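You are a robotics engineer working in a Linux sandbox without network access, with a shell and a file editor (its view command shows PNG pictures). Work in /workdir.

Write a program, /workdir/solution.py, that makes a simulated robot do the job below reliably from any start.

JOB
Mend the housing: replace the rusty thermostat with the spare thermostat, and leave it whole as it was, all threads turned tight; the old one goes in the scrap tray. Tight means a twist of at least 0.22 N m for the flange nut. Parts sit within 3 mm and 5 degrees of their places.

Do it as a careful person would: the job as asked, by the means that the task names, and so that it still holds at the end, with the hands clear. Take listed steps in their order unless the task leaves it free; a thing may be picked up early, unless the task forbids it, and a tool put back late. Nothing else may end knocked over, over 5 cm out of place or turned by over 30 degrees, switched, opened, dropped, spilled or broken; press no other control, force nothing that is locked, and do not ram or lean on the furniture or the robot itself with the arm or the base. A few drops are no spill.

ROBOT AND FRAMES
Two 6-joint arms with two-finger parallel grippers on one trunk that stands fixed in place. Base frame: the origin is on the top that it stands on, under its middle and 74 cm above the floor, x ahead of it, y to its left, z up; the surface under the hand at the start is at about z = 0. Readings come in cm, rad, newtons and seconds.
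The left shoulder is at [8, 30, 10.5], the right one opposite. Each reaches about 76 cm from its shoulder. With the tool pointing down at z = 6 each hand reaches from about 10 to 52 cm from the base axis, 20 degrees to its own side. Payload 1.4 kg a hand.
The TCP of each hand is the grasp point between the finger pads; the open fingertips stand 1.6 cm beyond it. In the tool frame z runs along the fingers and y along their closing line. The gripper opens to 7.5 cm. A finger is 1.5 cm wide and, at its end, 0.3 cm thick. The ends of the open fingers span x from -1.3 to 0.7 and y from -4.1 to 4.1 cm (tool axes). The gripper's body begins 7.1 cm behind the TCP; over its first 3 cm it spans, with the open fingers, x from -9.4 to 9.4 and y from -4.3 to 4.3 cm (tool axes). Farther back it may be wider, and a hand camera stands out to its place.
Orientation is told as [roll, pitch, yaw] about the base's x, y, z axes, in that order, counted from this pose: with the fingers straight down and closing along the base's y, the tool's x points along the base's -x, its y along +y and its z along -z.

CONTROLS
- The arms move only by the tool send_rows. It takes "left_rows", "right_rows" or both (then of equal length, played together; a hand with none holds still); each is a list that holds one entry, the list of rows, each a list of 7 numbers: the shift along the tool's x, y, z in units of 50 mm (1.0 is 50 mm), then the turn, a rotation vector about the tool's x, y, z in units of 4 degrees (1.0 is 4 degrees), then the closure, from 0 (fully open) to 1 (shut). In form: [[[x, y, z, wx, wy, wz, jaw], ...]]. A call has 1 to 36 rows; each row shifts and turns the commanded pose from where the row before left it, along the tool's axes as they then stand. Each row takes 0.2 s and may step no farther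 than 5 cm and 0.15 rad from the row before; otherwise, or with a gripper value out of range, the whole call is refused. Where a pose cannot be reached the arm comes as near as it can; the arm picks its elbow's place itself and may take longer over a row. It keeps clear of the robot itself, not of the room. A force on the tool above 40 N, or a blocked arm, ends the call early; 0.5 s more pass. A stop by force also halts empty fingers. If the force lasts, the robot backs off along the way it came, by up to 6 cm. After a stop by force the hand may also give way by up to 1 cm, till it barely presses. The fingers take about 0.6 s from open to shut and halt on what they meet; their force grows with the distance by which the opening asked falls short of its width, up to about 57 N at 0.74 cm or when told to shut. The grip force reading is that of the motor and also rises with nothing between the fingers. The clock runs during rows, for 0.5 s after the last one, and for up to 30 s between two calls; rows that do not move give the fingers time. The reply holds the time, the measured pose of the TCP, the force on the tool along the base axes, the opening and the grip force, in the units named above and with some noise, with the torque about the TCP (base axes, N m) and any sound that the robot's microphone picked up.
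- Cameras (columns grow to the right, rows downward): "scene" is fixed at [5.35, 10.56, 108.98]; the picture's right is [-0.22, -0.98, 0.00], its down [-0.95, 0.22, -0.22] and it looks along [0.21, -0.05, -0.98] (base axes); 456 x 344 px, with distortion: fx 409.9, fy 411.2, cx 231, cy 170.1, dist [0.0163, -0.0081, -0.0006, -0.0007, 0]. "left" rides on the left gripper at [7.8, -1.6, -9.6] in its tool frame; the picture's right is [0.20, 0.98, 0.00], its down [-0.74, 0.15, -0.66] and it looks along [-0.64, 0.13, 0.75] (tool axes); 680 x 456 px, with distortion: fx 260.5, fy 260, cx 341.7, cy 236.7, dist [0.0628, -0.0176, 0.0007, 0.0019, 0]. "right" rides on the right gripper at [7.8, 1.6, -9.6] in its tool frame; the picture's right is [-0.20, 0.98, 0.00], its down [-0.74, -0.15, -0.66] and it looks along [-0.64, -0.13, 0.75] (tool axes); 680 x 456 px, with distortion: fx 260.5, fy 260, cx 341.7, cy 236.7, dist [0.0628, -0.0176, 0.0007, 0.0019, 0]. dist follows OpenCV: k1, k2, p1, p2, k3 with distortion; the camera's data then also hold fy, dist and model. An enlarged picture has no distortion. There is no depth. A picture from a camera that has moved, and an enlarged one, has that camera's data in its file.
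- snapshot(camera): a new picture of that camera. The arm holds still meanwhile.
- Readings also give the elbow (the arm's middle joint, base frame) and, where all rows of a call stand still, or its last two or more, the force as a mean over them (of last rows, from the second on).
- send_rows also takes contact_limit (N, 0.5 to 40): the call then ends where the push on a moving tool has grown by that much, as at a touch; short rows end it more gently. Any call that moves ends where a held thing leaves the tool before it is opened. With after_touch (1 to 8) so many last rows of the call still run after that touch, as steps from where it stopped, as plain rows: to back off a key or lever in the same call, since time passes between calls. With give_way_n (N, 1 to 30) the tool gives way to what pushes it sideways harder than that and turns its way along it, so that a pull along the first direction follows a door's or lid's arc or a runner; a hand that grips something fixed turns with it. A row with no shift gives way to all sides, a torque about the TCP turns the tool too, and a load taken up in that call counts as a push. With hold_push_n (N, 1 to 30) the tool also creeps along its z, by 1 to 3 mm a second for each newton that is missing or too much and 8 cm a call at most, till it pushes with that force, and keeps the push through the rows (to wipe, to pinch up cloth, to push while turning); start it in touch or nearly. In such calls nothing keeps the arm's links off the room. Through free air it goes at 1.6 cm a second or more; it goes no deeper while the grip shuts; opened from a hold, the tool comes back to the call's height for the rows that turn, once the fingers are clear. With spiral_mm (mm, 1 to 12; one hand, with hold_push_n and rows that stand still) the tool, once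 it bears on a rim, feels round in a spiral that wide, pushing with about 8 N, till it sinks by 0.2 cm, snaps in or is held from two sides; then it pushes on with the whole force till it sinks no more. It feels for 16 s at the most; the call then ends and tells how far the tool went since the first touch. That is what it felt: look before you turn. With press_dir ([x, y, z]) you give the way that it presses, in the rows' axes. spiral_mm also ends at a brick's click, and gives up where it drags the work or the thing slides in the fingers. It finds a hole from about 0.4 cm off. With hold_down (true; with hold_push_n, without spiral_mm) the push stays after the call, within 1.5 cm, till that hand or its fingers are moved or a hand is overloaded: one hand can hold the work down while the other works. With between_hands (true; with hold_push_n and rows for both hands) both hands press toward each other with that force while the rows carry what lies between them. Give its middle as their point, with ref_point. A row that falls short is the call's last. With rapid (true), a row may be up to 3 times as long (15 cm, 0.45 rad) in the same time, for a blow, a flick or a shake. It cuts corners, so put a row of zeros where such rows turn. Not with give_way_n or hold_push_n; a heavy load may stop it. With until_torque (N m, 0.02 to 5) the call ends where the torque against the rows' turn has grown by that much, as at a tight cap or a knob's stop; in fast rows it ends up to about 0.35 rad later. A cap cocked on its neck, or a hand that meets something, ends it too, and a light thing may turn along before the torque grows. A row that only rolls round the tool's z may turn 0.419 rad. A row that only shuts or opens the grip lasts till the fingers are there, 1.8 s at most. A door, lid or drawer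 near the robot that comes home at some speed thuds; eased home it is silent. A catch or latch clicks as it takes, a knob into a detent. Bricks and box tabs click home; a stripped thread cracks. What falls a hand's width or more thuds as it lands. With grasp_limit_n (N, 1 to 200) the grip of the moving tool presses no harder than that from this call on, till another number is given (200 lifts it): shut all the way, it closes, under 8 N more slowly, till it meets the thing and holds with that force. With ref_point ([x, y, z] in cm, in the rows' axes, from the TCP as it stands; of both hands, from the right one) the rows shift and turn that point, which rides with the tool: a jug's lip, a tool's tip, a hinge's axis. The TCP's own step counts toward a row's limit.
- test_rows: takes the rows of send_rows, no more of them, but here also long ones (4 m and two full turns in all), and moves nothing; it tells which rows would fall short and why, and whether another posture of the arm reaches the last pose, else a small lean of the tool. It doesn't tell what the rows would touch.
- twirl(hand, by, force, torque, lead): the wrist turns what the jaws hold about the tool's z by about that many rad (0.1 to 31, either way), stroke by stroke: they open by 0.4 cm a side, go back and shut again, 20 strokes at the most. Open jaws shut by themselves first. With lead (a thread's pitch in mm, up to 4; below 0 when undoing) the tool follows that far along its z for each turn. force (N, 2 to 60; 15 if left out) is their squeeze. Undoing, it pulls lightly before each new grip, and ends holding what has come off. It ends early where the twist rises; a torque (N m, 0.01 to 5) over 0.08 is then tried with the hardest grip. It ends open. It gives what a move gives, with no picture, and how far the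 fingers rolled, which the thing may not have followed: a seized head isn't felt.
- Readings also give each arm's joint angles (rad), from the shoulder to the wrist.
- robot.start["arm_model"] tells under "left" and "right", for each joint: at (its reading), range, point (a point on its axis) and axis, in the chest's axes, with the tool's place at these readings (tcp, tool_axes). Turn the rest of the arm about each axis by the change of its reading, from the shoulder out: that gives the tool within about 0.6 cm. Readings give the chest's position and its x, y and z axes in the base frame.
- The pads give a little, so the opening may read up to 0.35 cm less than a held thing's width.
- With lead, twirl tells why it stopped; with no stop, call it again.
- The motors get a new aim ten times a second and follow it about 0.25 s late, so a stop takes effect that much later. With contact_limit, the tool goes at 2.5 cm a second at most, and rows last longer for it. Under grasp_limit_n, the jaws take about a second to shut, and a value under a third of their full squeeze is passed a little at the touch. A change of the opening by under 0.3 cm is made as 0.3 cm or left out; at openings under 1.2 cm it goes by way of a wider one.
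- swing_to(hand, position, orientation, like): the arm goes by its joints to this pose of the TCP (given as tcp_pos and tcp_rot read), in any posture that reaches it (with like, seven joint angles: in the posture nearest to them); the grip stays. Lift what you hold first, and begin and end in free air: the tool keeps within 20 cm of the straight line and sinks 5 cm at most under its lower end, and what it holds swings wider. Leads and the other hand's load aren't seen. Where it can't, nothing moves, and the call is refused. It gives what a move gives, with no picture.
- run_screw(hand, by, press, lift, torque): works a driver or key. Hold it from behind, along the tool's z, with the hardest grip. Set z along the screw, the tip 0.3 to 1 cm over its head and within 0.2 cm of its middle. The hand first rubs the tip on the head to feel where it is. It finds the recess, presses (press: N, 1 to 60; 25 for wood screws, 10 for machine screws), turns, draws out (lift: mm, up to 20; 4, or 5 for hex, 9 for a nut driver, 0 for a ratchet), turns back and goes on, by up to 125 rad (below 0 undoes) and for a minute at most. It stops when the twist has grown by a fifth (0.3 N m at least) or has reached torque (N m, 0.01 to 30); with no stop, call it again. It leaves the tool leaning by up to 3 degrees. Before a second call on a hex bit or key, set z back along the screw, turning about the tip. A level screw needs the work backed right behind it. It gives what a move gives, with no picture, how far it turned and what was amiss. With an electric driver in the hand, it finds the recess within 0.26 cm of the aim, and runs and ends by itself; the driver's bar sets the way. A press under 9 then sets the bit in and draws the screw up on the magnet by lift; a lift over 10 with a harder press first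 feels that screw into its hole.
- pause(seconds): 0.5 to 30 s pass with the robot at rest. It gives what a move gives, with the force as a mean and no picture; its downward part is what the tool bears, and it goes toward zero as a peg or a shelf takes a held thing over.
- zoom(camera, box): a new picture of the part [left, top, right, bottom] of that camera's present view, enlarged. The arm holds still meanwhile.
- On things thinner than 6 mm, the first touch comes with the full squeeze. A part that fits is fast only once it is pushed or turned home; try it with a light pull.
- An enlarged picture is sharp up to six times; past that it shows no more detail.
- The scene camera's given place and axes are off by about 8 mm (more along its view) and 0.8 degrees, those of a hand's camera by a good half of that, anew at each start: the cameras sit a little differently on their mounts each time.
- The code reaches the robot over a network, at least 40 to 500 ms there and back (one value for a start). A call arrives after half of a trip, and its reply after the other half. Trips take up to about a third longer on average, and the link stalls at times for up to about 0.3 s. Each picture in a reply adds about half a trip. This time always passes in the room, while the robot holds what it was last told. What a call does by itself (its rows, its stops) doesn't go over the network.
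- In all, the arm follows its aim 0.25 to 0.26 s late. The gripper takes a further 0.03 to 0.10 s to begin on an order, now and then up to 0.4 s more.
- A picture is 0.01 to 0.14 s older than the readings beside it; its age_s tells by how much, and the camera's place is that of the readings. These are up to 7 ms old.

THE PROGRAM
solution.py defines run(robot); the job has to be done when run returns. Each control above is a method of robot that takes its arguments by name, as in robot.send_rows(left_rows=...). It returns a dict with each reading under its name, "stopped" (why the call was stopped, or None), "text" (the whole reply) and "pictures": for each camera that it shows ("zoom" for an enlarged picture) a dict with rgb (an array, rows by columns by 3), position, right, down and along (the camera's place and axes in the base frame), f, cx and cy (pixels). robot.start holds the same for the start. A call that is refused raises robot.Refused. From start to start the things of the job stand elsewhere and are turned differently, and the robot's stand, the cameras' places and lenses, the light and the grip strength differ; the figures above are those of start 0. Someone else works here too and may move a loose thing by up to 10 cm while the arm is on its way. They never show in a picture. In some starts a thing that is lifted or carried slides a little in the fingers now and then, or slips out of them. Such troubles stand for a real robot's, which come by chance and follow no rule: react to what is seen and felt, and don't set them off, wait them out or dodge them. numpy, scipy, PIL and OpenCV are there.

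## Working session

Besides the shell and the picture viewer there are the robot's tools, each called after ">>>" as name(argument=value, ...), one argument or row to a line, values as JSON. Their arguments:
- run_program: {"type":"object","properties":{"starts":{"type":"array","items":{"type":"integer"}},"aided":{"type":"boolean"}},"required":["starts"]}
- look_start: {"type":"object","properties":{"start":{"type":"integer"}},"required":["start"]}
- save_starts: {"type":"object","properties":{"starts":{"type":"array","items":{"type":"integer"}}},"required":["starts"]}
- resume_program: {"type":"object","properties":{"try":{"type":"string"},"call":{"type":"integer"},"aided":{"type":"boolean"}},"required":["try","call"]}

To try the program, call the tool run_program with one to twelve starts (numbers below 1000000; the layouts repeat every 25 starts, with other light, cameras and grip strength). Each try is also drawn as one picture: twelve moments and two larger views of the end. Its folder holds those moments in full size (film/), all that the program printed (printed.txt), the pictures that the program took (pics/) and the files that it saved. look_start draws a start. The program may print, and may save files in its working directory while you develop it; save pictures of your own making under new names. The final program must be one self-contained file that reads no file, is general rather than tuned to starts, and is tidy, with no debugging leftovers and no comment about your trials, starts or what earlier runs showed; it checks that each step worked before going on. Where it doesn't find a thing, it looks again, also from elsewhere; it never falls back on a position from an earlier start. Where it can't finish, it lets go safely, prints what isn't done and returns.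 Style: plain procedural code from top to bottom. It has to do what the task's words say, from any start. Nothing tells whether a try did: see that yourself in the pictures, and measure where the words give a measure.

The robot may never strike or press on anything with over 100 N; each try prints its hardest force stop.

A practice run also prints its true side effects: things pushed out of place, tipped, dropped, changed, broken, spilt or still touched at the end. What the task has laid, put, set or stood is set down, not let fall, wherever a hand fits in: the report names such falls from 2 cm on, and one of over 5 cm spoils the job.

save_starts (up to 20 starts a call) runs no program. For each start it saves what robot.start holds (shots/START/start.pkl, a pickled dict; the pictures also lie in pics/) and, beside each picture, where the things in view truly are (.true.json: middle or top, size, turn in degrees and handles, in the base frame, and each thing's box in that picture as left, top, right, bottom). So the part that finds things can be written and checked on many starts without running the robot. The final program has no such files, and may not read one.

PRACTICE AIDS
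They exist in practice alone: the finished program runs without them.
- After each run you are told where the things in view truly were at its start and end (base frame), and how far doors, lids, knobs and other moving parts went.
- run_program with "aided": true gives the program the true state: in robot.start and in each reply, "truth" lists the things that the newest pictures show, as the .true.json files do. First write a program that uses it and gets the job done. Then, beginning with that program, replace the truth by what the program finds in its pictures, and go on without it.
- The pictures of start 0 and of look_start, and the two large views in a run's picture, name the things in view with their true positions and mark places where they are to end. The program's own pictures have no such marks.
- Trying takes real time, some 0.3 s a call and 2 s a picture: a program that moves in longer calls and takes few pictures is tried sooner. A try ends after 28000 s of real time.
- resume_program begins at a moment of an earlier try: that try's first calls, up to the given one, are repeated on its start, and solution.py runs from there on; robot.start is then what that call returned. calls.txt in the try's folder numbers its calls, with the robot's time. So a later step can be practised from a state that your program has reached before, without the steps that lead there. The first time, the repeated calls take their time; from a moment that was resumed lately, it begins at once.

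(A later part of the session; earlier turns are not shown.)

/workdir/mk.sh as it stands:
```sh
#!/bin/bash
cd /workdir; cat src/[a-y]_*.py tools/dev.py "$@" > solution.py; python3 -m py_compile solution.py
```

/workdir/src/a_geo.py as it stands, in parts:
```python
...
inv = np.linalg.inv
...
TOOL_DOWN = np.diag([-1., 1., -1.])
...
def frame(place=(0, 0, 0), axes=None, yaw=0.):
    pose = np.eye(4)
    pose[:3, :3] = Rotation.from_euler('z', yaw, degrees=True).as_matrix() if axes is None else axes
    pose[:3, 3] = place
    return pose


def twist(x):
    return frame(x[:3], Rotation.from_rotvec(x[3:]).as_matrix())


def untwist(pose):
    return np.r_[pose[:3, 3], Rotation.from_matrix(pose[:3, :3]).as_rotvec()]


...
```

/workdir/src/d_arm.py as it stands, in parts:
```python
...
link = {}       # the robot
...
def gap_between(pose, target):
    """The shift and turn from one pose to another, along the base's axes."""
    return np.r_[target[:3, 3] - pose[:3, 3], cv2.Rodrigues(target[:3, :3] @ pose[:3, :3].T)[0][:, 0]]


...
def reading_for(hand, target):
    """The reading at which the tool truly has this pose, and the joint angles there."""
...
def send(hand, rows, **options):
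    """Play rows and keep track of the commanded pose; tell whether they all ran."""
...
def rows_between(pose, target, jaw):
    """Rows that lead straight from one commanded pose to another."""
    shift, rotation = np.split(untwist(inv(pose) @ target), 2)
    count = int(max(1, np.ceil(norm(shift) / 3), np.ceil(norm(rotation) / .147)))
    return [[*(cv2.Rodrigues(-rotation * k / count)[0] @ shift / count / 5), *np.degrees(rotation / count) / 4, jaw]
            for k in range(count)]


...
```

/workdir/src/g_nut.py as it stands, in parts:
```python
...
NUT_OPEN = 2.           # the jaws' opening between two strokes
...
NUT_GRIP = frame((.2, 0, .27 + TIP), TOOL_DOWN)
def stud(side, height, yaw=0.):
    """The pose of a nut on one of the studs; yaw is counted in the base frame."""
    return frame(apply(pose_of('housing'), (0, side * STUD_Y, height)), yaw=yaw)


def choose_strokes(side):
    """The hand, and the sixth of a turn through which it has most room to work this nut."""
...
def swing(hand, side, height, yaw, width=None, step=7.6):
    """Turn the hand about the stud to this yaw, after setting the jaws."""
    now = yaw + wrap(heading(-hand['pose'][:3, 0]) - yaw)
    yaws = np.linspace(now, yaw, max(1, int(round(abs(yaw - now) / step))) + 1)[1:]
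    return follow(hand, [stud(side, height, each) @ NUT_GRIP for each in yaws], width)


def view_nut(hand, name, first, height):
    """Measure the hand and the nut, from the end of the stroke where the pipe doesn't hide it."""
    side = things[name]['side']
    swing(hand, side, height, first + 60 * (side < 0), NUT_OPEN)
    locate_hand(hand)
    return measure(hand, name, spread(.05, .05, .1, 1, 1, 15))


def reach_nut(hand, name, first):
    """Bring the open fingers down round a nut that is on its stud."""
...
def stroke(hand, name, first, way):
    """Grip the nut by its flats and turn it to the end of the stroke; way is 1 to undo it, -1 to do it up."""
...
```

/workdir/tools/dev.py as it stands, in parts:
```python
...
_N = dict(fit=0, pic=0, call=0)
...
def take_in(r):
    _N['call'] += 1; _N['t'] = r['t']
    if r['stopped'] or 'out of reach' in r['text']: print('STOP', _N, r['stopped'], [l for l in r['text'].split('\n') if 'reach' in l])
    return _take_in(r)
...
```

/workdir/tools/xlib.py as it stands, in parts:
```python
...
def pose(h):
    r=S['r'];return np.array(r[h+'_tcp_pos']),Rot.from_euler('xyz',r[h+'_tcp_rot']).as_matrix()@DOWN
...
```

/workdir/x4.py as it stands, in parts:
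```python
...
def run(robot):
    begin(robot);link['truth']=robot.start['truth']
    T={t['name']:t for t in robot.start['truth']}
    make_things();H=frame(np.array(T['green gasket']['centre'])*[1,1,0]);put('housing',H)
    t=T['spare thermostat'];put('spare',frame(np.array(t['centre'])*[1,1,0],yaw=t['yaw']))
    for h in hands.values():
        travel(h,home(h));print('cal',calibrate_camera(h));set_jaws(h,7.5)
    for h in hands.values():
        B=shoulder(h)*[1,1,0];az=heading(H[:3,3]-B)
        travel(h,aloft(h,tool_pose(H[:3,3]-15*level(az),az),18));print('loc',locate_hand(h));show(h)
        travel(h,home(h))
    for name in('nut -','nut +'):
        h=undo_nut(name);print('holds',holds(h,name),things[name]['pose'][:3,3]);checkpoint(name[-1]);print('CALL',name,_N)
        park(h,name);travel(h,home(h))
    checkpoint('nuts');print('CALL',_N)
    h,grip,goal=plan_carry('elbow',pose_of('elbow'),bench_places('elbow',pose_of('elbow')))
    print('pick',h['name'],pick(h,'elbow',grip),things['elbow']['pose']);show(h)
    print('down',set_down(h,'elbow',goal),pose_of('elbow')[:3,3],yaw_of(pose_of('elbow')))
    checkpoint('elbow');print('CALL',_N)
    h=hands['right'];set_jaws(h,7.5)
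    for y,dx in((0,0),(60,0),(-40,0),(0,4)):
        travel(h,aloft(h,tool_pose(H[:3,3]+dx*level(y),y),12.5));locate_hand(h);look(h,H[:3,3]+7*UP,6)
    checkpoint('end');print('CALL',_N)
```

```bash
cd /workdir && sed -n 1,140p runs/015_start19/printed.txt | cut -c1-170
```

```text
cal 0.7794623171557991
cal 0.8022461367226067
  loc left True f3 m0.84 [ 0.32 -0.16 -0.19] [ 1.8 -2.  -2.4]
loc True
 [-8.85 11.9  17.65] yaw -54.8 tilt 4.5 F [-1.   1.  -3.6] T [0.03 0.   0.04] w 7.49 fit 3 pic 7
  loc right True f4 m0.80 [-0.1  -0.11  0.01] [-1.2 -0.6 -3.4]
loc True
 [-11.43  -9.93  17.94] yaw 37.4 tilt 3.9 F [2.2 0.9 0.9] T [ 0.   -0.02 -0.03] w 7.49 fit 4 pic 8
  loc right True f5 m0.73 [-0.02  0.06  0.04] [-0.4 -0.1  0.2]
  loc right True f6 m0.78 [ 0.15 -0.1   0.01] [ 0.  -0.2 -0.2]
  meas nut - True f7 m0.91 [0.02 0.01 0.03] [0.1 0.1 0. ]
view [ 0.02 -4.29  7.83] yaw 0.0 tilt 0.1 [ 0.4  -4.5   9.81] yaw -30.4 tilt 0.0 F [-5.4 -3.2 -2. ] T [ 0.03 -0.12 -0.01] w 2.02 fit 7 pic 11
turn 0 [ 0.3  -4.48  9.75] yaw -30.8 tilt 0.5 F [-1.3 -2.6  0.2] T [ 0.01  0.08 -0.08] w 1.19 fit 7 pic 11
  loc right True f8 m0.77 [ 0.01 -0.02  0.01] [-0.1  0.1 -0.1]
  meas nut - True f9 m0.87 [-0.    0.01  0.01] [0.1 0.2 0.1]
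view [-0.   -4.29  7.85] yaw -30.7 tilt 0.2 [ 0.28 -4.48  9.78] yaw -30.5 tilt 0.4 F [-1.1 -0.4 -0.7] T [ 0.01 -0.03 -0.04] w 1.98 fit 9 pic 13
turn 1 [ 0.24 -4.46  9.81] yaw -30.4 tilt 0.3 F [-4.1 -2.7 -0.4] T [ 0.03 -0.03 -0.08] w 1.19 fit 9 pic 13
turn 2 [ 0.28 -4.41  9.81] yaw -30.3 tilt 0.3 F [5.1 1.9 2.5] T [-0.1   0.1  -0.08] w 1.19 fit 9 pic 13
turn 3 [ 0.27 -4.49  9.78] yaw -30.4 tilt 0.3 F [-4.7 -3.8 -0.3] T [-0.06 -0.13 -0.04] w 1.19 fit 9 pic 13
turn 4 [ 0.27 -4.44  9.84] yaw -30.6 tilt 0.5 F [-0.3 -1.4  0.5] T [-0.15 -0.03 -0.08] w 1.19 fit 9 pic 13
turn 5 [ 0.25 -4.49  9.78] yaw -30.4 tilt 0.1 F [-3.6 -3.1  0.5] T [ 0.01 -0.08 -0.09] w 1.19 fit 9 pic 13
  loc right True f10 m0.79 [-0.    0.07  0.03] [ 0.  -0.1  0.1]
  meas nut - True f11 m0.82 [0.03 0.01 0.01] [0.2 0.2 0.1]
view [ 0.03 -4.29  7.97] yaw -30.3 tilt 0.3 [ 0.23 -4.44  9.85] yaw -30.0 tilt 0.0 F [-5.7 -2.1 -1.9] T [-0.01 -0.15 -0.09] w 2.02 fit 11 pic 15
turn 6 [ 0.33 -4.54  9.83] yaw -30.4 tilt 0.3 F [-5.2 -5.   1.4] T [ 0.25 -0.1   0.01] w 1.19 fit 11 pic 15
turn 7 [ 0.4  -4.5   9.93] yaw -30.7 tilt 0.9 F [-6.1 -2.3 -0.7] T [-0.09 -0.02 -0.1 ] w 1.19 fit 11 pic 15
turn 8 [ 0.41 -4.55  9.78] yaw -30.9 tilt 0.7 F [ 3.   1.  -0.1] T [-0.06  0.13 -0.1 ] w 1.19 fit 11 pic 15
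turn 9 [ 0.31 -4.53  9.92] yaw -30.5 tilt 0.4 F [-5.7 -5.1 -0.8] T [ 0.18 -0.1   0.05] w 1.19 fit 11 pic 15
turn 10 [ 0.37 -4.49  9.89] yaw -30.6 tilt 0.7 F [-0.9 -0.2 -0.4] T [-0.15  0.15 -0.09] w 1.19 fit 11 pic 15
turn 11 [ 0.33 -4.56  9.86] yaw -30.6 tilt 0.3 F [-3.2 -1.9  0.1] T [-0.16  0.01 -0.08] w 1.19 fit 11 pic 15
  loc right True f12 m0.74 [ 0.03 -0.    0.03] [-0.   0.   0.1]
  meas nut - True f13 m0.85 [-0.    0.02 -0.  ] [0.2 0.2 0.3]
view [-0.   -4.28  8.09] yaw -30.3 tilt 0.3 [ 0.36 -4.52 10.05] yaw -30.4 tilt 0.0 F [-1.8 -0.6 -0.9] T [-0.02 -0.05 -0.01] w 1.98 fit 13 pic 17
turn 12 [ 0.33 -4.51  9.97] yaw -30.8 tilt 0.7 F [-2.6 -0.5  0.3] T [-0.1  -0.02 -0.09] w 1.19 fit 13 pic 17
turn 13 [ 0.27 -4.47 10.01] yaw -30.5 tilt 0.2 F [-2.6 -2.4 -0.6] T [ 0.13  0.02 -0.08] w 1.19 fit 13 pic 17
turn 14 [ 0.32 -4.62 10.06] yaw -30.3 tilt 0.4 F [-7.  -1.6  0. ] T [-0.04 -0.13 -0.11] w 1.19 fit 13 pic 17
turn 15 [ 0.26 -4.55 10.11] yaw -30.3 tilt 0.3 F [-6.3 -2.8 -0.5] T [-0.07 -0.14 -0.1 ] w 1.19 fit 13 pic 17
turn 16 [ 0.4  -4.51 10.07] yaw -30.7 tilt 0.7 F [-1.2 -1.6 -0.2] T [-0.05  0.05 -0.02] w 1.19 fit 13 pic 17
turn 17 [ 0.33 -4.49 10.03] yaw -30.8 tilt 0.6 F [ 2.5  1.6 -0.3] T [-0.07  0.18 -0.07] w 1.19 fit 13 pic 17
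  loc right True f14 m0.78 [ 0.06 -0.    0.  ] [ 0. -0.  0.]
  meas nut - True f15 m0.84 [-0.    0.02 -0.01] [0.1 0.2 0.4]
view [-0.   -4.28  8.21] yaw -30.4 tilt 0.2 [ 0.22 -4.42 10.07] yaw -30.2 tilt 0.0 F [ 0.9 -0.5 -0.5] T [ 0.   -0.03  0.02] w 1.98 fit 15 pic 19
turn 18 [ 0.32 -4.47 10.14] yaw -30.3 tilt 0.6 F [-0.5  0.9  0.5] T [-0.08  0.03 -0.07] w 1.19 fit 15 pic 19
turn 19 [ 0.4  -4.54 10.06] yaw -30.2 tilt 0.8 F [5.6 0.8 2. ] T [ 0.    0.14 -0.07] w 1.19 fit 15 pic 19
turn 20 [ 0.26 -4.5  10.12] yaw -30.1 tilt 0.2 F [-5.5 -3.4 -0.4] T [ 0.13 -0.21 -0.07] w 1.19 fit 15 pic 19
turn 21 [ 0.3  -4.54 10.12] yaw -30.3 tilt 0.3 F [-4.6 -2.3 -0.1] T [ 0.11 -0.04 -0.02] w 1.19 fit 15 pic 19
turn 22 [ 0.21 -4.46 10.2 ] yaw -30.3 tilt 0.3 F [-1.4 -1.6  0.4] T [ 0.02 -0.1  -0.04] w 1.19 fit 15 pic 19
turn 23 [ 0.25 -4.43 10.15] yaw -30.5 tilt 0.3 F [-1.6 -1.8  0. ] T [ 0.    0.04 -0.07] w 1.19 fit 15 pic 19
  loc right True f16 m0.75 [0.04 0.01 0.02] [0. 0. 0.]
  meas nut - True f17 m0.83 [-0.01  0.01  0.  ] [0.1 0.1 0.1]
view [-0.01 -4.29  8.34] yaw -30.4 tilt 0.2 [ 0.29 -4.48 10.17] yaw -30.5 tilt 0.0 F [ 0.   0.2 -0.3] T [ 0.05 -0.03 -0.01] w 2.02 fit 17 pic 21
turn 24 [ 0.22 -4.45 10.18] yaw -30.5 tilt 0.5 F [-2.4 -1.7  0. ] T [ 0.    0.01 -0.1 ] w 1.19 fit 17 pic 21
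turn 25 [ 0.24 -4.51 10.22] yaw -30.4 tilt 0.4 F [-5.8 -2.5  0.2] T [-0.09 -0.12 -0.09] w 1.19 fit 17 pic 21
turn 26 [ 0.42 -4.51 10.23] yaw -30.6 tilt 0.8 F [ 0.2 -1.7 -0.3] T [ 0.03  0.05 -0.09] w 1.19 fit 17 pic 21
turn 27 [ 0.3  -4.47 10.23] yaw -30.8 tilt 0.6 F [-2.3 -2.  -1. ] T [-0.14  0.04 -0.08] w 1.19 fit 17 pic 21
turn 28 [ 0.37 -4.5  10.27] yaw -30.4 tilt 0.6 F [3.7 1.3 1.5] T [-0.15  0.02 -0.06] w 1.19 fit 17 pic 21
turn 29 [ 0.42 -4.55 10.27] yaw -30.3 tilt 0.7 F [-3.  -2.7  0.1] T [ 0.03 -0.02 -0.04] w 1.19 fit 17 pic 21
  loc right True f18 m0.74 [ 0.05 -0.03  0.01] [-0.  -0.   0.1]
  meas nut - True f19 m0.84 [-0.    0.02 -0.  ] [0.2 0.1 0.3]
view [-0.   -4.28  8.46] yaw -30.0 tilt 0.2 [ 0.4  -4.6  10.29] yaw -30.4 tilt 0.7 F [ 0.3 -0.3 -0.5] T [-0.01 -0.05 -0.03] w 1.98 fit 19 pic 23
turn 30 [ 0.34 -4.54 10.29] yaw -30.4 tilt 0.4 F [-4.6 -4.2  0. ] T [ 0.02 -0.16 -0.08] w 1.19 fit 19 pic 23
turn 31 [ 0.34 -4.56 10.27] yaw -30.3 tilt 0.2 F [-4.6 -3.  -0.7] T [ 0.06 -0.1  -0.02] w 1.19 fit 19 pic 23
turn 32 [ 0.29 -4.52 10.34] yaw -30.6 tilt 0.6 F [-2.3 -1.4  0.3] T [-0.11 -0.06 -0.05] w 1.19 fit 19 pic 23
turn 33 [ 0.37 -4.45 10.43] yaw -30.4 tilt 0.8 F [-3.2 -1.7  0. ] T [-0.09  0.15 -0.08] w 1.19 fit 19 pic 23
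turn 34 [ 0.32 -4.54 10.42] yaw -30.6 tilt 0.7 F [-4.6 -3.3 -0.5] T [ 0.1   0.09 -0.07] w 1.19 fit 19 pic 23
turn 35 [ 0.21 -4.43 10.35] yaw -30.6 tilt 0.6 F [-1.1 -2.4  0. ] T [ 0.    0.06 -0.06] w 1.19 fit 19 pic 23
  loc right True f20 m0.76 [0.04 0.05 0.02] [ 0.1 -0.   0. ]
  meas nut - True f21 m0.84 [-0.01  0.02  0.  ] [0.2 0.1 0.7]
view [-0.01 -4.28  8.59] yaw -30.0 tilt 0.2 [ 0.17 -4.35 10.43] yaw -29.8 tilt 0.5 F [-4.9 -1.6 -2.1] T [ 0.09 -0.03 -0.05] w 2.02 fit 21 pic 25
turn 36 [ 0.33 -4.58 10.42] yaw -30.3 tilt 0.5 F [-3.4 -2.   1.3] T [ 0.   -0.09 -0.06] w 1.19 fit 21 pic 25
lift [ 0.39 -4.61 11.07] yaw -30.3 tilt 0.6 F [-2.2 -0.5 -0.8] T [-0.01 -0.02  0.01] w 1.19 fit 21 pic 25
  meas nut - True f22 m0.82 [-0.1   0.01  0.04] [0.4 0.2 0.1]
holds True [0.56 0.   1.77]
CALL nut - {'fit': 22, 'pic': 26, 'call': 130, 't': 265.4}
park nut - [ 34. -20.   0.] -30.184806667007965
  meas nut - True f23 m0.83 [ 0.03 -0.03 -0.01] [-0.3  0.2 -0.2]
press -0.02278224313592414
  meas nut - True f24 m0.87 [0.02 0.03 0.05] [-0.4  0.   0.1]
down True [ 33.84 -20.03   0.09] -30.307493849510255
  loc right True f25 m0.74 [-0.42  0.15 -0.07] [0.1 0.2 0.1]
  loc right True f26 m0.78 [-0.1  -0.08  0.07] [-0. -0.  0.]
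  meas nut + True f27 m0.85 [-0.04  0.01  0.04] [0.1 0.4 0. ]
view [-0.04  4.31  7.84] yaw 0.0 tilt 0.4 [-0.37  4.3  10.22] yaw 88.3 tilt 0.7 F [2.1 1.2 3.7] T [-0.14  0.05 -0.01] w 1.98 fit 27 pic 31
turn 0 [-0.06  4.43  9.51] yaw 147.8 tilt 0.4 F [3.4 5.8 3.3] T [-0.02  0.02 -0.09] w 1.51 fit 27 pic 31
  loc right True f28 m0.80 [-0.02  0.09 -0.01] [ 0.4 -0.1 -0.1]
  meas nut + True f29 m0.78 [0.   0.02 0.02] [0.  0.1 0.4]
view [0.   4.32 7.87] yaw 148.2 tilt 0.1 [-0.09  4.51  9.47] yaw 88.1 tilt 0.3 F [-2.1 -2.6 -1.4] T [ 0.02 -0.06  0.06] w 2.02 fit 29 pic 33
turn 1 [0.14 4.37 9.47] yaw 147.3 tilt 0.5 F [ 0.   0.  -1.4] T [ 0.01 -0.12 -0.04] w 1.48 fit 29 pic 33
turn 2 [0.43 4.21 9.64] yaw 147.5 tilt 1.0 F [5.5 5.3 3.5] T [-0.07 -0.08 -0.07] w 1.22 fit 29 pic 33
turn 3 [0.35 4.31 9.67] yaw 147.5 tilt 0.6 F [4.2 5.3 2.2] T [-0.01 -0.01 -0.08] w 1.22 fit 29 pic 33
turn 4 [0.44 4.25 9.72] yaw 147.5 tilt 0.9 F [7.4 8.6 3.2] T [-0.3   0.13 -0.07] w 1.22 fit 29 pic 33
turn 5 [0.33 4.22 9.7 ] yaw 147.9 tilt 1.0 F [-0.3 -1.1 -1. ] T [-0.01 -0.15 -0.03] w 1.22 fit 29 pic 33
  loc right True f30 m0.74 [-0.05 -0.02  0.07] [ 0.   0.  -0.2]
  meas nut + True f31 m0.80 [-0.05 -0.04  0.04] [-0.   0.6 -0.3]
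view [-0.05  4.26  8.01] yaw 147.6 tilt 0.6 [-0.35  4.16  9.78] yaw 88.2 tilt 0.0 F [-5.7 -6.9 -3. ] T [-0.03  0.01  0.07] w 2.02 fit 31 pic 35
turn 6 [0.32 4.4  9.75] yaw 147.8 tilt 1.1 F [6.1 6.2 3.1] T [-0.11  0.14 -0.07] w 1.22 fit 31 pic 35
turn 7 [0.21 4.37 9.78] yaw 147.9 tilt 0.7 F [ 0.  -0.6  0.6] T [ 0.11 -0.01 -0.09] w 1.22 fit 31 pic 35
turn 8 [0.38 4.34 9.82] yaw 147.9 tilt 1.1 F [4.3 4.7 2.3] T [-0.01 -0.02 -0.06] w 1.22 fit 31 pic 35
turn 9 [0.3  4.35 9.84] yaw 147.4 tilt 1.3 F [4.1 4.4 1.9] T [-0.18  0.16 -0.11] w 1.22 fit 31 pic 35
turn 10 [0.33 4.33 9.85] yaw 147.5 tilt 1.0 F [4.1 5.6 3. ] T [-0.13  0.13 -0.07] w 1.22 fit 31 pic 35
turn 11 [0.33 4.27 9.9 ] yaw 147.9 tilt 1.2 F [3.3 4.6 1.4] T [-0.12 -0.1  -0.09] w 1.22 fit 31 pic 35
  loc right True f32 m0.73 [-0.    0.04  0.03] [ 0.3 -0.1 -0.2]
  meas nut + True f33 m0.81 [ 0.03  0.04 -0.03] [-0.3  0.4 -0.8]
view [0.03 4.34 8.1 ] yaw 147.0 tilt 0.5 [-0.31  4.5   9.82] yaw 88.1 tilt 0.4 F [-2.  -3.  -1.2] T [ 0.08 -0.01  0.06] w 2.02 fit 33 pic 37
turn 12 [0.41 4.39 9.9 ] yaw 147.6 tilt 1.5 F [3.7 5.6 2.5] T [ 0.01  0.09 -0.09] w 1.22 fit 33 pic 37
turn 13 [0.51 4.34 9.93] yaw 147.6 tilt 1.8 F [5.5 4.6 1.9] T [ 0.02  0.03 -0.08] w 1.22 fit 33 pic 37
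turn 14 [0.37 4.37 9.96] yaw 147.6 tilt 1.3 F [4.1 3.9 2.2] T [ 0.06  0.06 -0.09] w 1.22 fit 33 pic 37
turn 15 [0.39 4.35 9.92] yaw 147.6 tilt 1.6 F [ 0.  -2.6 -0.2] T [ 0.11  0.   -0.08] w 1.22 fit 33 pic 37
turn 16 [0.38 4.42 9.98] yaw 147.8 tilt 1.6 F [5.1 6.7 3.3] T [-0.09  0.17 -0.07] w 1.22 fit 33 pic 37
turn 17 [0.4  4.35 9.99] yaw 147.4 tilt 1.8 F [6.8 7.1 2.4] T [-0.2   0.2  -0.13] w 1.22 fit 33 pic 37
  loc right True f34 m0.73 [-0.01 -0.04  0.05] [ 0.2 -0.1 -0.2]
  meas nut + True f35 m0.82 [ 0.04  0.05 -0.01] [-0.2  0.5 -0.7]
view [0.04 4.35 8.22] yaw 146.7 tilt 0.6 [-0.3   4.47  9.95] yaw 88.0 tilt 1.4 F [-2.3 -2.8 -1.2] T [ 0.1  -0.06  0.07] w 2.02 fit 35 pic 39
turn 18 [ 0.31  4.41 10.01] yaw 147.3 tilt 1.7 F [1.3 1.8 1. ] T [ 0.03 -0.02 -0.09] w 1.22 fit 35 pic 39
turn 19 [ 0.36  4.43 10.06] yaw 147.8 tilt 2.0 F [4.5 7.5 2.5] T [-0.16  0.09 -0.06] w 1.22 fit 35 pic 39
turn 20 [ 0.38  4.35 10.09] yaw 147.4 tilt 1.9 F [5.2 5.9 2.1] T [-0.12  0.2  -0.1 ] w 1.22 fit 35 pic 39
turn 21 [ 0.36  4.4  10.07] yaw 148.1 tilt 2.2 F [-1.2 -2.5 -0.2] T [-0.02 -0.03 -0.09] w 1.22 fit 35 pic 39
turn 22 [ 0.45  4.31 10.11] yaw 147.4 tilt 2.1 F [3.7 3.9 1.7] T [ 0.04  0.03 -0.1 ] w 1.22 fit 35 pic 39
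turn 23 [ 0.35  4.38 10.12] yaw 147.7 tilt 2.4 F [2.1 1.2 0. ] T [-0.04  0.06 -0.02] w 1.22 fit 35 pic 39
  loc right True f36 m0.72 [-0.09  0.01  0.06] [ 0.2  0.1 -0.1]
  meas nut + True f37 m0.80 [0.03 0.06 0.01] [-0.3  0.6 -1.5]
view [0.03 4.36 8.35] yaw 146.2 tilt 0.6 [-0.32  4.51 10.07] yaw 88.0 tilt 1.7 F [-4.9 -5.2 -2.7] T [ 0.1  -0.04  0.06] w 2.02 fit 37 pic 41
turn 24 [ 0.36  4.36 10.16] yaw 147.6 tilt 2.0 F [4.5 4.5 1.8] T [ 0.03  0.   -0.07] w 1.22 fit 37 pic 41
turn 25 [ 0.47  4.31 10.17] yaw 147.7 tilt 2.3 F [7.4 8.  2.2] T [-0.18  0.19 -0.1 ] w 1.22 fit 37 pic 41
turn 26 [ 0.34  4.38 10.13] yaw 147.8 tilt 2.2 F [3.  2.2 2.3] T [ 0.05  0.02 -0.07] w 1.22 fit 37 pic 41
turn 27 [ 0.37  4.34 10.17] yaw 147.5 tilt 2.4 F [2.4 1.6 0.4] T [ 0.01  0.04 -0.05] w 1.22 fit 37 pic 41
turn 28 [ 0.37  4.36 10.21] yaw 147.6 tilt 2.4 F [7.1 4.  1. ] T [-0.07  0.17 -0.02] w 1.22 fit 37 pic 41
turn 29 [ 0.36  4.36 10.26] yaw 147.8 tilt 2.8 F [5.6 5.6 1.6] T [-0.09  0.04 -0.09] w 1.22 fit 37 pic 41
  loc right True f38 m0.74 [ 0.03 -0.15  0.  ] [ 0.   0.  -0.4]
  meas nut + True f39 m0.77 [ 0.02  0.05 -0.03] [-0.2  0.6 -1.6]
view [0.02 4.35 8.45] yaw 146.1 tilt 0.6 [-0.34  4.16 10.17] yaw 87.8 tilt 1.4 F [5.4 4.6 2.3] T [0.04 0.05 0.05] w 2.02 fit 39 pic 43
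turn 30 [ 0.33  4.35 10.27] yaw 147.7 tilt 3.0 F [6.6 6.7 2.1] T [-0.22  0.11 -0.06] w 1.22 fit 39 pic 43
turn 31 [ 0.27  4.41 10.29] yaw 148.0 tilt 2.7 F [4.8 5.9 2.7] T [ 0.    0.06 -0.07] w 1.22 fit 39 pic 43
turn 32 [ 0.25  4.38 10.27] yaw 147.6 tilt 2.7 F [ 1.5  0.6 -0.3] T [ 0.09 -0.02 -0.04] w 1.22 fit 39 pic 43
turn 33 [ 0.27  4.37 10.35] yaw 147.6 tilt 2.9 F [5.8 6.7 3.2] T [-0.15  0.05 -0.09] w 1.22 fit 39 pic 43
turn 34 [ 0.31  4.35 10.33] yaw 147.6 tilt 2.9 F [4.  5.3 1.9] T [-0.05  0.11 -0.05] w 1.22 fit 39 pic 43
turn 35 [ 0.3   4.36 10.41] yaw 147.6 tilt 3.0 F [6.2 6.  2.8] T [-0.07  0.09 -0.07] w 1.22 fit 39 pic 43
  loc right True f40 m0.71 [-0.05 -0.    0.04] [ 0.2 -0.1 -0.1]
  meas nut + True f41 m0.80 [0.02 0.05 0.03] [-0.3  0.6 -2.9]
view [0.02 4.35 8.6 ] yaw 144.6 tilt 0.6 [-0.34  4.49 10.33] yaw 88.3 tilt 2.8 F [-0.4 -0.8 -1. ] T [ 0.14 -0.02  0.06] w 2.02 fit 41 pic 45
```

```bash
cd /workdir && python3 - <<'EOF'
s=open('x4.py').read()
head=s[:s.index("    for name in('nut -','nut +'):")]
open('x5.py','w').write(head+'''    name='nut -';h,first=choose_strokes(-1);reach_nut(h,name,first);view_nut(h,name,first,7.85);stroke(h,name,first,1)
    swing(h,-1,7.9,first,NUT_OPEN)
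    def P(tag):
        g=gap_between(h['read'],h['aim']);print(tag,np.round(g[:3],2).tolist(),np.degrees(g[3:]).round(1).tolist(),h['width'])
    P('begin')
    def back(rows):
        out=[]
        for r in rows[::-1]:
            u=untwist(inv(twist(np.r_[np.array(r[:3])*5,np.radians(np.array(r[3:6])*4)])));out.append([*(u[:3]/5),*(np.degrees(u[3:])/4),0])
        return out
    J=lambda R,j:[[0,0,0,0,0,0,j]]+[list(r[:6])+[j] for r in R]
    A=[frame(yaw=0)@reading_for(h,stud(-1,7.9,first+7.5*k)@NUT_GRIP)[0] for k in range(9)]
    F=[r for a,b in zip(A,A[1:]) for r in rows_between(a,b,0)];B=back(F);print(np.round(F[0],4).tolist())
    o=1-NUT_OPEN/7.5
    for i in range(12):
        send(h,J(F,1));
        if i%3==2:P('  shut')
        send(h,J(B,o))
        if i%3==2:P('grip')
    send(h,[[0,0,-.2,0,0,0,o]]*2);P('up')
    for i in range(12):
        send(h,J(F,o));send(h,J(B,o))
        if i%3==2:P('air')
    for i in range(3):
        e=Rotation.from_matrix(h['aim'][:3,:3]@TOOL_DOWN).as_euler('xyz');t=_N['t']
        r=take_in(robot.swing_to(hand=h['name'],position=h['aim'][:3,3].tolist(),orientation=e.tolist(),like=link['q']) if i else robot.swing_to(hand=h['name'],position=h['aim'][:3,3].tolist(),orientation=e.tolist()))
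        link['q']=list(r[[k for k in r if k.startswith(h['name']) and 'joint' in k][0]])
        P('swing %.1f'%(r['t']-t))
    print(r['text'][:500])
''')
EOF
./mk.sh x5.py
```

```text
(no output)
```

>>> run_program(
  starts=[0,24],
  aided=true,
)

```text
start 0: the program ran to its end; ended at 185 s after 94 calls; force stops 0; side effects: none; picture: runs/017_start0/film.png
truly, at the start (base frame, cm): spare thermostat middle [15.3, -3.8, 2.5], turned 83.0 degrees; green gasket middle [34.0, -11.0, 6.8], turned -90.0 degrees; outlet elbow middle [35.1, -11.0, 10.9], turned -90.0 degrees; flange nut middle [34.0, -6.7, 8.2], turned -90.0 degrees; flange nut middle [34.0, -15.3, 8.2], turned -90.0 degrees; scrap top [26.8, 20.5, 0.4], turned -83.0 degrees; gasket rest middle [26.0, -31.0, 0.6], turned -90.0 degrees; scrap tray middle [26.8, 20.5, 1.1], turned -83.0 degrees; bench spanner middle [41.5, 13.3, 1.4], turned -112.0 degrees; spanner rest middle [41.5, 13.3, 0.6], turned -112.0 degrees; leaflet middle [62.8, -19.5, 13.3], turned -100.0 degrees; thermostat holder middle [29.0, 7.0, 1.7], turned -90.0 degrees
truly, at the end (base frame, cm): spare thermostat middle [15.3, -3.8, 2.5], turned 83.0 degrees; green gasket middle [34.0, -11.0, 6.8], turned -90.0 degrees; outlet elbow middle [35.1, -11.0, 10.9], turned -90.0 degrees; flange nut middle [34.0, -6.7, 8.2], turned -90.0 degrees; flange nut middle [34.0, -15.3, 8.4], turned -75.0 degrees; scrap top [26.8, 20.5, 0.4], turned -83.0 degrees; gasket rest middle [26.0, -31.0, 0.6], turned -90.0 degrees; scrap tray middle [26.8, 20.5, 1.1], turned -83.0 degrees; thermostat holder middle [29.0, 7.0, 1.7], turned -90.0 degrees; leaflet middle [62.8, -19.5, 13.3], turned -100.0 degrees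; bench spanner middle [41.5, 13.3, 1.4], turned -112.0 degrees; spanner rest middle [41.5, 13.3, 0.6], turned -112.0 degrees
cal 0.7893873621188972
cal 0.8083289150602657
  loc left True f3 m0.82 [ 0.55  0.55 -0.18] [ 3.3 -1.2 -2.3]
loc True
 [-8.03 13.05 17.83] yaw -58.4 tilt 6.6 F [-2.   2.1 -1.7] T [-0.01 -0.03  0.03] w 7.5 fit 3 pic 7
  loc right True f4 m0.83 [-0.3  -0.03 -0.08] [-0.1  0.5 -6.1]
loc True
 [-12.76  -8.32  17.83] yaw 27.7 tilt 3.4 F [0.8 3.1 1.3] T [-0.1  -0.04 -0.04] w 7.5 fit 4 pic 8
  loc right True f5 m0.82 [ 0.13 -0.1   0.11] [-0.2  0.  -0.1]
  loc right True f6 m0.79 [ 0.    0.08 -0.05] [ 0.  -0.1 -0. ]
  meas nut - True f7 m0.85 [0.   0.02 0.06] [0. 0. 0.]
begin [0.01, 0.02, -0.03] [-0.0, -0.2, -0.6] 2.0
[-0.0135, 0.0049, 0.002, 0.0081, 0.0027, -1.8751, 0.0]
  shut [-0.13, 0.06, 0.11] [0.1, 0.6, 0.6] 1.2
grip [0.04, -0.08, -0.03] [-0.2, 0.1, -0.8] 2.0
  shut [-0.03, 0.0, 0.04] [-0.3, 0.9, 1.1] 1.2
grip [0.01, -0.09, 0.03] [0.1, 0.2, -1.0] 2.0
  shut [0.14, -0.13, -0.07] [-0.4, 0.6, 1.0] 1.2
grip [-0.01, -0.25, -0.02] [-0.6, 0.7, -1.0] 2.0
  shut [-0.01, -0.05, -0.14] [-0.5, 1.3, 1.1] 1.2
grip [0.04, -0.2, -0.11] [-0.5, 0.9, -1.0] 2.0
up [0.77, -0.03, 0.2] [0.1, -0.3, -1.3] 2.0
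air [0.66, -0.07, 0.07] [-0.0, -0.4, -1.3] 2.0
air [0.89, -0.14, 0.05] [-0.0, -0.4, -1.4] 2.0
air [1.03, -0.12, 0.08] [0.1, -0.3, -1.6] 2.0
air [1.2, -0.16, 0.08] [0.1, -0.5, -1.9] 2.0
swing 0.9 [0.33, 0.01, 0.02] [-0.0, 0.1, -1.0] 2.0
swing 0.9 [0.2, -0.03, 0.05] [0.1, -0.0, -1.0] 2.0
swing 0.9 [0.2, -0.03, 0.05] [0.1, -0.0, -1.0] 2.0
t: 184.7
left_tcp_pos: [27.18, 37.51, 16.56]
left_tcp_rot: [-0.047, -0.028, 0.399]
left_contact_force: [0.8, -0.8, 0.1]
left_torque: [0.02, -0.01, -0.05]
left_width: 7.5
left_grasp_force: 0.0
left_joint angles: [-0.379, -0.03, 0.0, 1.691, 1.452, 1.525, 0.021]
left_elbow: [7.1, 30.41, 36.89]
right_tcp_pos: [33.01, -14.66, 11.79]
right_tcp_rot: [0.016, 0.005, -1.616]
right_contact_force: [-1.0, -0.3, -0.6]
right_torque: [-0.02, -0.01, 0.07]
right_width: 2.0
right_grasp_force: 0.1
right_joint angle

start 24: the program ran to its end; ended at 180 s after 89 calls; force stops 0; side effects: none; picture: runs/017_start24/film.png
truly, at the start (base frame, cm): spare thermostat middle [20.8, -12.2, 2.5], turned 144.0 degrees; green gasket middle [34.0, -21.0, 6.8], turned -90.0 degrees; outlet elbow middle [35.1, -21.0, 10.9], turned -90.0 degrees; flange nut middle [34.0, -16.7, 8.2], turned -90.0 degrees; flange nut middle [34.0, -25.3, 8.2], turned -90.0 degrees; scrap top [25.3, 16.2, 0.4], turned -85.0 degrees; scrap tray middle [25.3, 16.2, 1.1], turned -85.0 degrees; spanner rest middle [40.4, 6.1, 0.6], turned -96.0 degrees; bench spanner middle [40.4, 6.1, 1.4], turned -96.0 degrees; leaflet middle [62.9, -14.8, 13.3], turned -100.0 degrees; thermostat holder middle [29.0, -3.0, 1.7], turned -90.0 degrees
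truly, at the end (base frame, cm): spare thermostat middle [20.8, -12.2, 2.5], turned 144.0 degrees; green gasket middle [34.0, -21.0, 6.8], turned -90.0 degrees; outlet elbow middle [35.1, -21.0, 10.9], turned -90.0 degrees; flange nut middle [34.0, -16.7, 8.2], turned -90.0 degrees; flange nut middle [34.0, -25.3, 8.4], turned -83.0 degrees; scrap top [25.3, 16.2, 0.4], turned -85.0 degrees; gasket rest middle [26.0, -41.0, 0.6], turned -90.0 degrees; thermostat holder middle [29.0, -3.0, 1.7], turned -90.0 degrees; scrap tray middle [25.3, 16.2, 1.1], turned -85.0 degrees; leaflet middle [62.9, -14.8, 13.3], turned -100.0 degrees; bench spanner middle [40.4, 6.1, 1.4], turned -96.0 degrees; spanner rest middle [40.4, 6.1, 0.6], turned -96.0 degrees
cal 0.8192337169618452
cal 0.8179410795752208
  loc left True f3 m0.84 [-0.27  0.   -0.36] [0.6 0.6 3.9]
loc True
 [-7.4  13.22 17.71] yaw -57.4 tilt 14.9 F [-4.3  8.2 -5.8] T [-0.03 -0.07  0.05] w 7.46 fit 3 pic 7
  loc right True f4 m0.81 [0.05 0.32 0.07] [ 1.2 -0.9  2.4]
loc True
 [-14.16  -4.41  18.15] yaw 20.5 tilt 9.2 F [ 2.9 -1.3  2.6] T [ 0.09 -0.09 -0.02] w 7.46 fit 4 pic 8
  loc right True f5 m0.79 [-0.2  -0.35  0.01] [-0.  -0.1  0. ]
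  loc right True f6 m0.78 [-0.05  0.04 -0.03] [-0.1  0.1  0.2]
  meas nut - True f7 m0.86 [0.01 0.   0.04] [-0.1  0.2 -0.1]
begin [-0.02, 0.18, 0.03] [-0.1, -0.3, -0.2] 1.99
[0.0047, 0.0002, -0.0005, 0.0036, -0.0046, -1.8751, 0.0]
  shut [-0.06, 0.1, 0.03] [-0.3, 0.2, 0.8] 1.19
grip [-0.05, 0.19, -0.01] [-0.0, -0.2, -0.2] 1.99
  shut [0.09, 0.06, 0.06] [-0.2, 0.2, 0.5] 1.19
grip [0.27, 0.2, 0.11] [0.2, -0.3, 0.1] 1.99
  shut [0.04, 0.1, -0.01] [-0.4, 0.6, 0.7] 1.19
grip [0.15, 0.28, 0.09] [-0.1, -0.3, 0.2] 1.99
  shut [-0.04, 0.23, -0.05] [-0.2, 1.0, 1.3] 1.19
grip [0.27, 0.27, 0.04] [-0.0, 0.2, 0.1] 1.99
up [0.46, 0.26, 0.22] [-0.0, -0.1, -0.1] 1.99
air [0.48, 0.41, 0.07] [0.0, -0.4, 0.0] 1.99
air [0.67, 0.45, 0.09] [0.1, -0.0, -0.1] 1.99
air [0.54, 0.5, -0.05] [0.1, 0.1, 0.1] 1.99
air [0.63, 0.57, -0.02] [0.1, -0.2, 0.1] 1.99
swing 0.9 [0.16, 0.06, 0.05] [0.1, -0.3, -0.1] 1.99
swing 0.8 [0.15, 0.07, 0.05] [0.1, -0.3, -0.1] 1.99
swing 0.8 [0.15, 0.07, 0.05] [0.1, -0.3, -0.1] 1.99
t: 180.1
left_tcp_pos: [27.1, 37.9, 16.72]
left_tcp_rot: [-0.011, -0.014, 0.285]
left_contact_force: [0.1, 1.0, 0.6]
left_torque: [0.02, -0.01, 0.02]
left_width: 7.46
left_grasp_force: 0.0
left_joint angles: [-0.354, -0.012, 0.0, 1.669, 1.471, 1.559, -0.068]
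left_elbow: [7.61, 30.59, 36.89]
right_tcp_pos: [34.11, -25.67, 11.53]
right_tcp_rot: [-0.009, -0.026, -1.991]
right_contact_force: [-1.8, -0.6, -0.7]
right_torque: [0.0, 0.02, 0.04]
right_width: 1.99
right_grasp_force: 0.1
right_joint angle
```

```bash
cd /workdir && python3 - <<'EOF'
s=open('x5.py').read()
head=s[:s.index("    for i in range(12):\n        send(h,J(F,1));")]
open('x5.py','w').write(head+'''    def W(pose):
        e=Rotation.from_matrix(pose[:3,:3]@TOOL_DOWN).as_euler('xyz');t=_N['t']
        r=take_in(robot.swing_to(hand=h['name'],position=pose[:3,3].tolist(),orientation=e.tolist(),like=np.insert(h['q'],2,0).tolist()));h['aim']=pose
        return r['t']-t
    a=h['aim']
    for i in range(5):
        send(h,J(F,1));send(h,[[0,0,0,0,0,0,o]]);P('swung %.1f'%W(a))
    send(h,[[0,0,-.2,0,0,0,o]]*2);P('up');a=h['aim']
    Z=[[0]*7]
    for i in range(9):
        send(h,J(F+Z+Z,o));send(h,J(B+Z+Z,o))
        if i%3==2:P('air still')
    W(a);P('back');b=h['read']
    for i in range(1,9):
        W(frame((.04*i,0,0))@a);print('  w',np.round(gap_between(b,h['read'])[:3],2).tolist(),end='')
    print();b=h['read']
    for i in range(1,9):
        send(h,rows_between(h['aim'],frame((.04,0,0))@h['aim'],o));print('  r',np.round(gap_between(b,h['read'])[:3],2).tolist(),end='')
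''')
EOF
./mk.sh x5.py
```

```text
(no output)
```

>>> run_program(
  starts=[0],
  aided=true,
)

```text
start 0: the program ran to its end; ended at 150 s after 92 calls; force stops 0; side effects: none; picture: runs/018_start0/film.png
truly, at the start (base frame, cm): spare thermostat middle [15.3, -3.8, 2.5], turned 83.0 degrees; green gasket middle [34.0, -11.0, 6.8], turned -90.0 degrees; outlet elbow middle [35.1, -11.0, 10.9], turned -90.0 degrees; flange nut middle [34.0, -6.7, 8.2], turned -90.0 degrees; flange nut middle [34.0, -15.3, 8.2], turned -90.0 degrees; scrap top [26.8, 20.5, 0.4], turned -83.0 degrees; gasket rest middle [26.0, -31.0, 0.6], turned -90.0 degrees; scrap tray middle [26.8, 20.5, 1.1], turned -83.0 degrees; bench spanner middle [41.5, 13.3, 1.4], turned -112.0 degrees; spanner rest middle [41.5, 13.3, 0.6], turned -112.0 degrees; leaflet middle [62.8, -19.5, 13.3], turned -100.0 degrees; thermostat holder middle [29.0, 7.0, 1.7], turned -90.0 degrees
truly, at the end (base frame, cm): spare thermostat middle [15.3, -3.8, 2.5], turned 83.0 degrees; green gasket middle [34.0, -11.0, 6.8], turned -90.0 degrees; outlet elbow middle [35.1, -11.0, 10.9], turned -90.0 degrees; flange nut middle [34.0, -6.7, 8.2], turned -90.0 degrees; flange nut middle [34.0, -15.3, 8.3], turned -131.0 degrees; scrap top [26.8, 20.5, 0.4], turned -83.0 degrees; gasket rest middle [26.0, -31.0, 0.6], turned -90.0 degrees; scrap tray middle [26.8, 20.5, 1.1], turned -83.0 degrees; thermostat holder middle [29.0, 7.0, 1.7], turned -90.0 degrees; leaflet middle [62.8, -19.5, 13.3], turned -100.0 degrees; bench spanner middle [41.5, 13.3, 1.4], turned -112.0 degrees; spanner rest middle [41.5, 13.3, 0.6], turned -112.0 degrees
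cal 0.7875476918712041
cal 0.8068779173596949
  loc left True f3 m0.83 [ 0.53  0.55 -0.18] [ 3.3 -1.2 -2.4]
loc True
 [-8.03 13.14 17.74] yaw -58.7 tilt 6.4 F [-1.4  1.6 -1.9] T [0.01 0.02 0.02] w 7.5 fit 3 pic 7
  loc right True f4 m0.84 [-0.26 -0.09 -0.08] [ 0.1  0.5 -6.4]
loc True
 [-12.63  -8.47  17.83] yaw 27.9 tilt 3.1 F [-1.9 -3.6 -3. ] T [ 0.06 -0.01 -0.06] w 7.5 fit 4 pic 8
  loc right True f5 m0.83 [ 0.04 -0.    0.07] [-0.4  0.1  0.2]
  loc right True f6 m0.80 [-0.01  0.12 -0.04] [ 0.  -0.1  0. ]
  meas nut - True f7 m0.87 [0.04 0.03 0.09] [ 0.1 -0.   0. ]
begin [-0.08, -0.09, -0.03] [-0.1, 0.0, -1.0] 2.0
[-0.0146, 0.0034, 0.002, 0.0093, 0.0011, -1.875, 0.0]
swung 1.3 [-0.15, -0.05, 0.03] [-0.2, 0.1, -0.8] 2.0
swung 1.3 [-0.02, -0.01, 0.09] [0.1, 0.0, -1.0] 2.0
swung 1.3 [0.0, -0.01, 0.07] [0.2, -0.3, -1.0] 2.0
swung 1.2 [-0.1, 0.04, 0.08] [0.2, 0.1, -0.9] 2.0
swung 1.2 [-0.01, -0.05, 0.07] [0.1, -0.3, -1.0] 2.0
up [0.13, 0.05, 0.35] [0.2, -0.5, -1.0] 2.0
air still [0.01, -0.0, 0.1] [0.0, -0.4, -0.9] 2.0
air still [-0.11, 0.05, -0.0] [-0.1, -0.2, -0.8] 2.0
air still [-0.26, 0.17, 0.07] [-0.2, -0.3, -0.4] 2.0
back [-0.08, 0.03, 0.05] [-0.2, -0.1, -0.8] 2.0
  w [0.0, 0.0, 0.0]  w [0.03, -0.03, -0.01]  w [0.02, -0.03, -0.01]  w [0.01, -0.01, -0.01]  w [0.02, -0.02, -0.01]  w [0.02, -0.02, -0.01]  w [0.06, -0.07, -0.03]  w [0.06, -0.06, -0.02]
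  r [0.11, 0.01, 0.07]  r [0.1, 0.03, 0.07]  r [0.18, 0.09, 0.0]  r [0.19, 0.08, 0.0]  r [0.17, 0.11, 0.0]  r [0.26, 0.06, 0.0]  r [0.26, 0.06, 0.0]  r [0.37, 0.02, -0.04]
```

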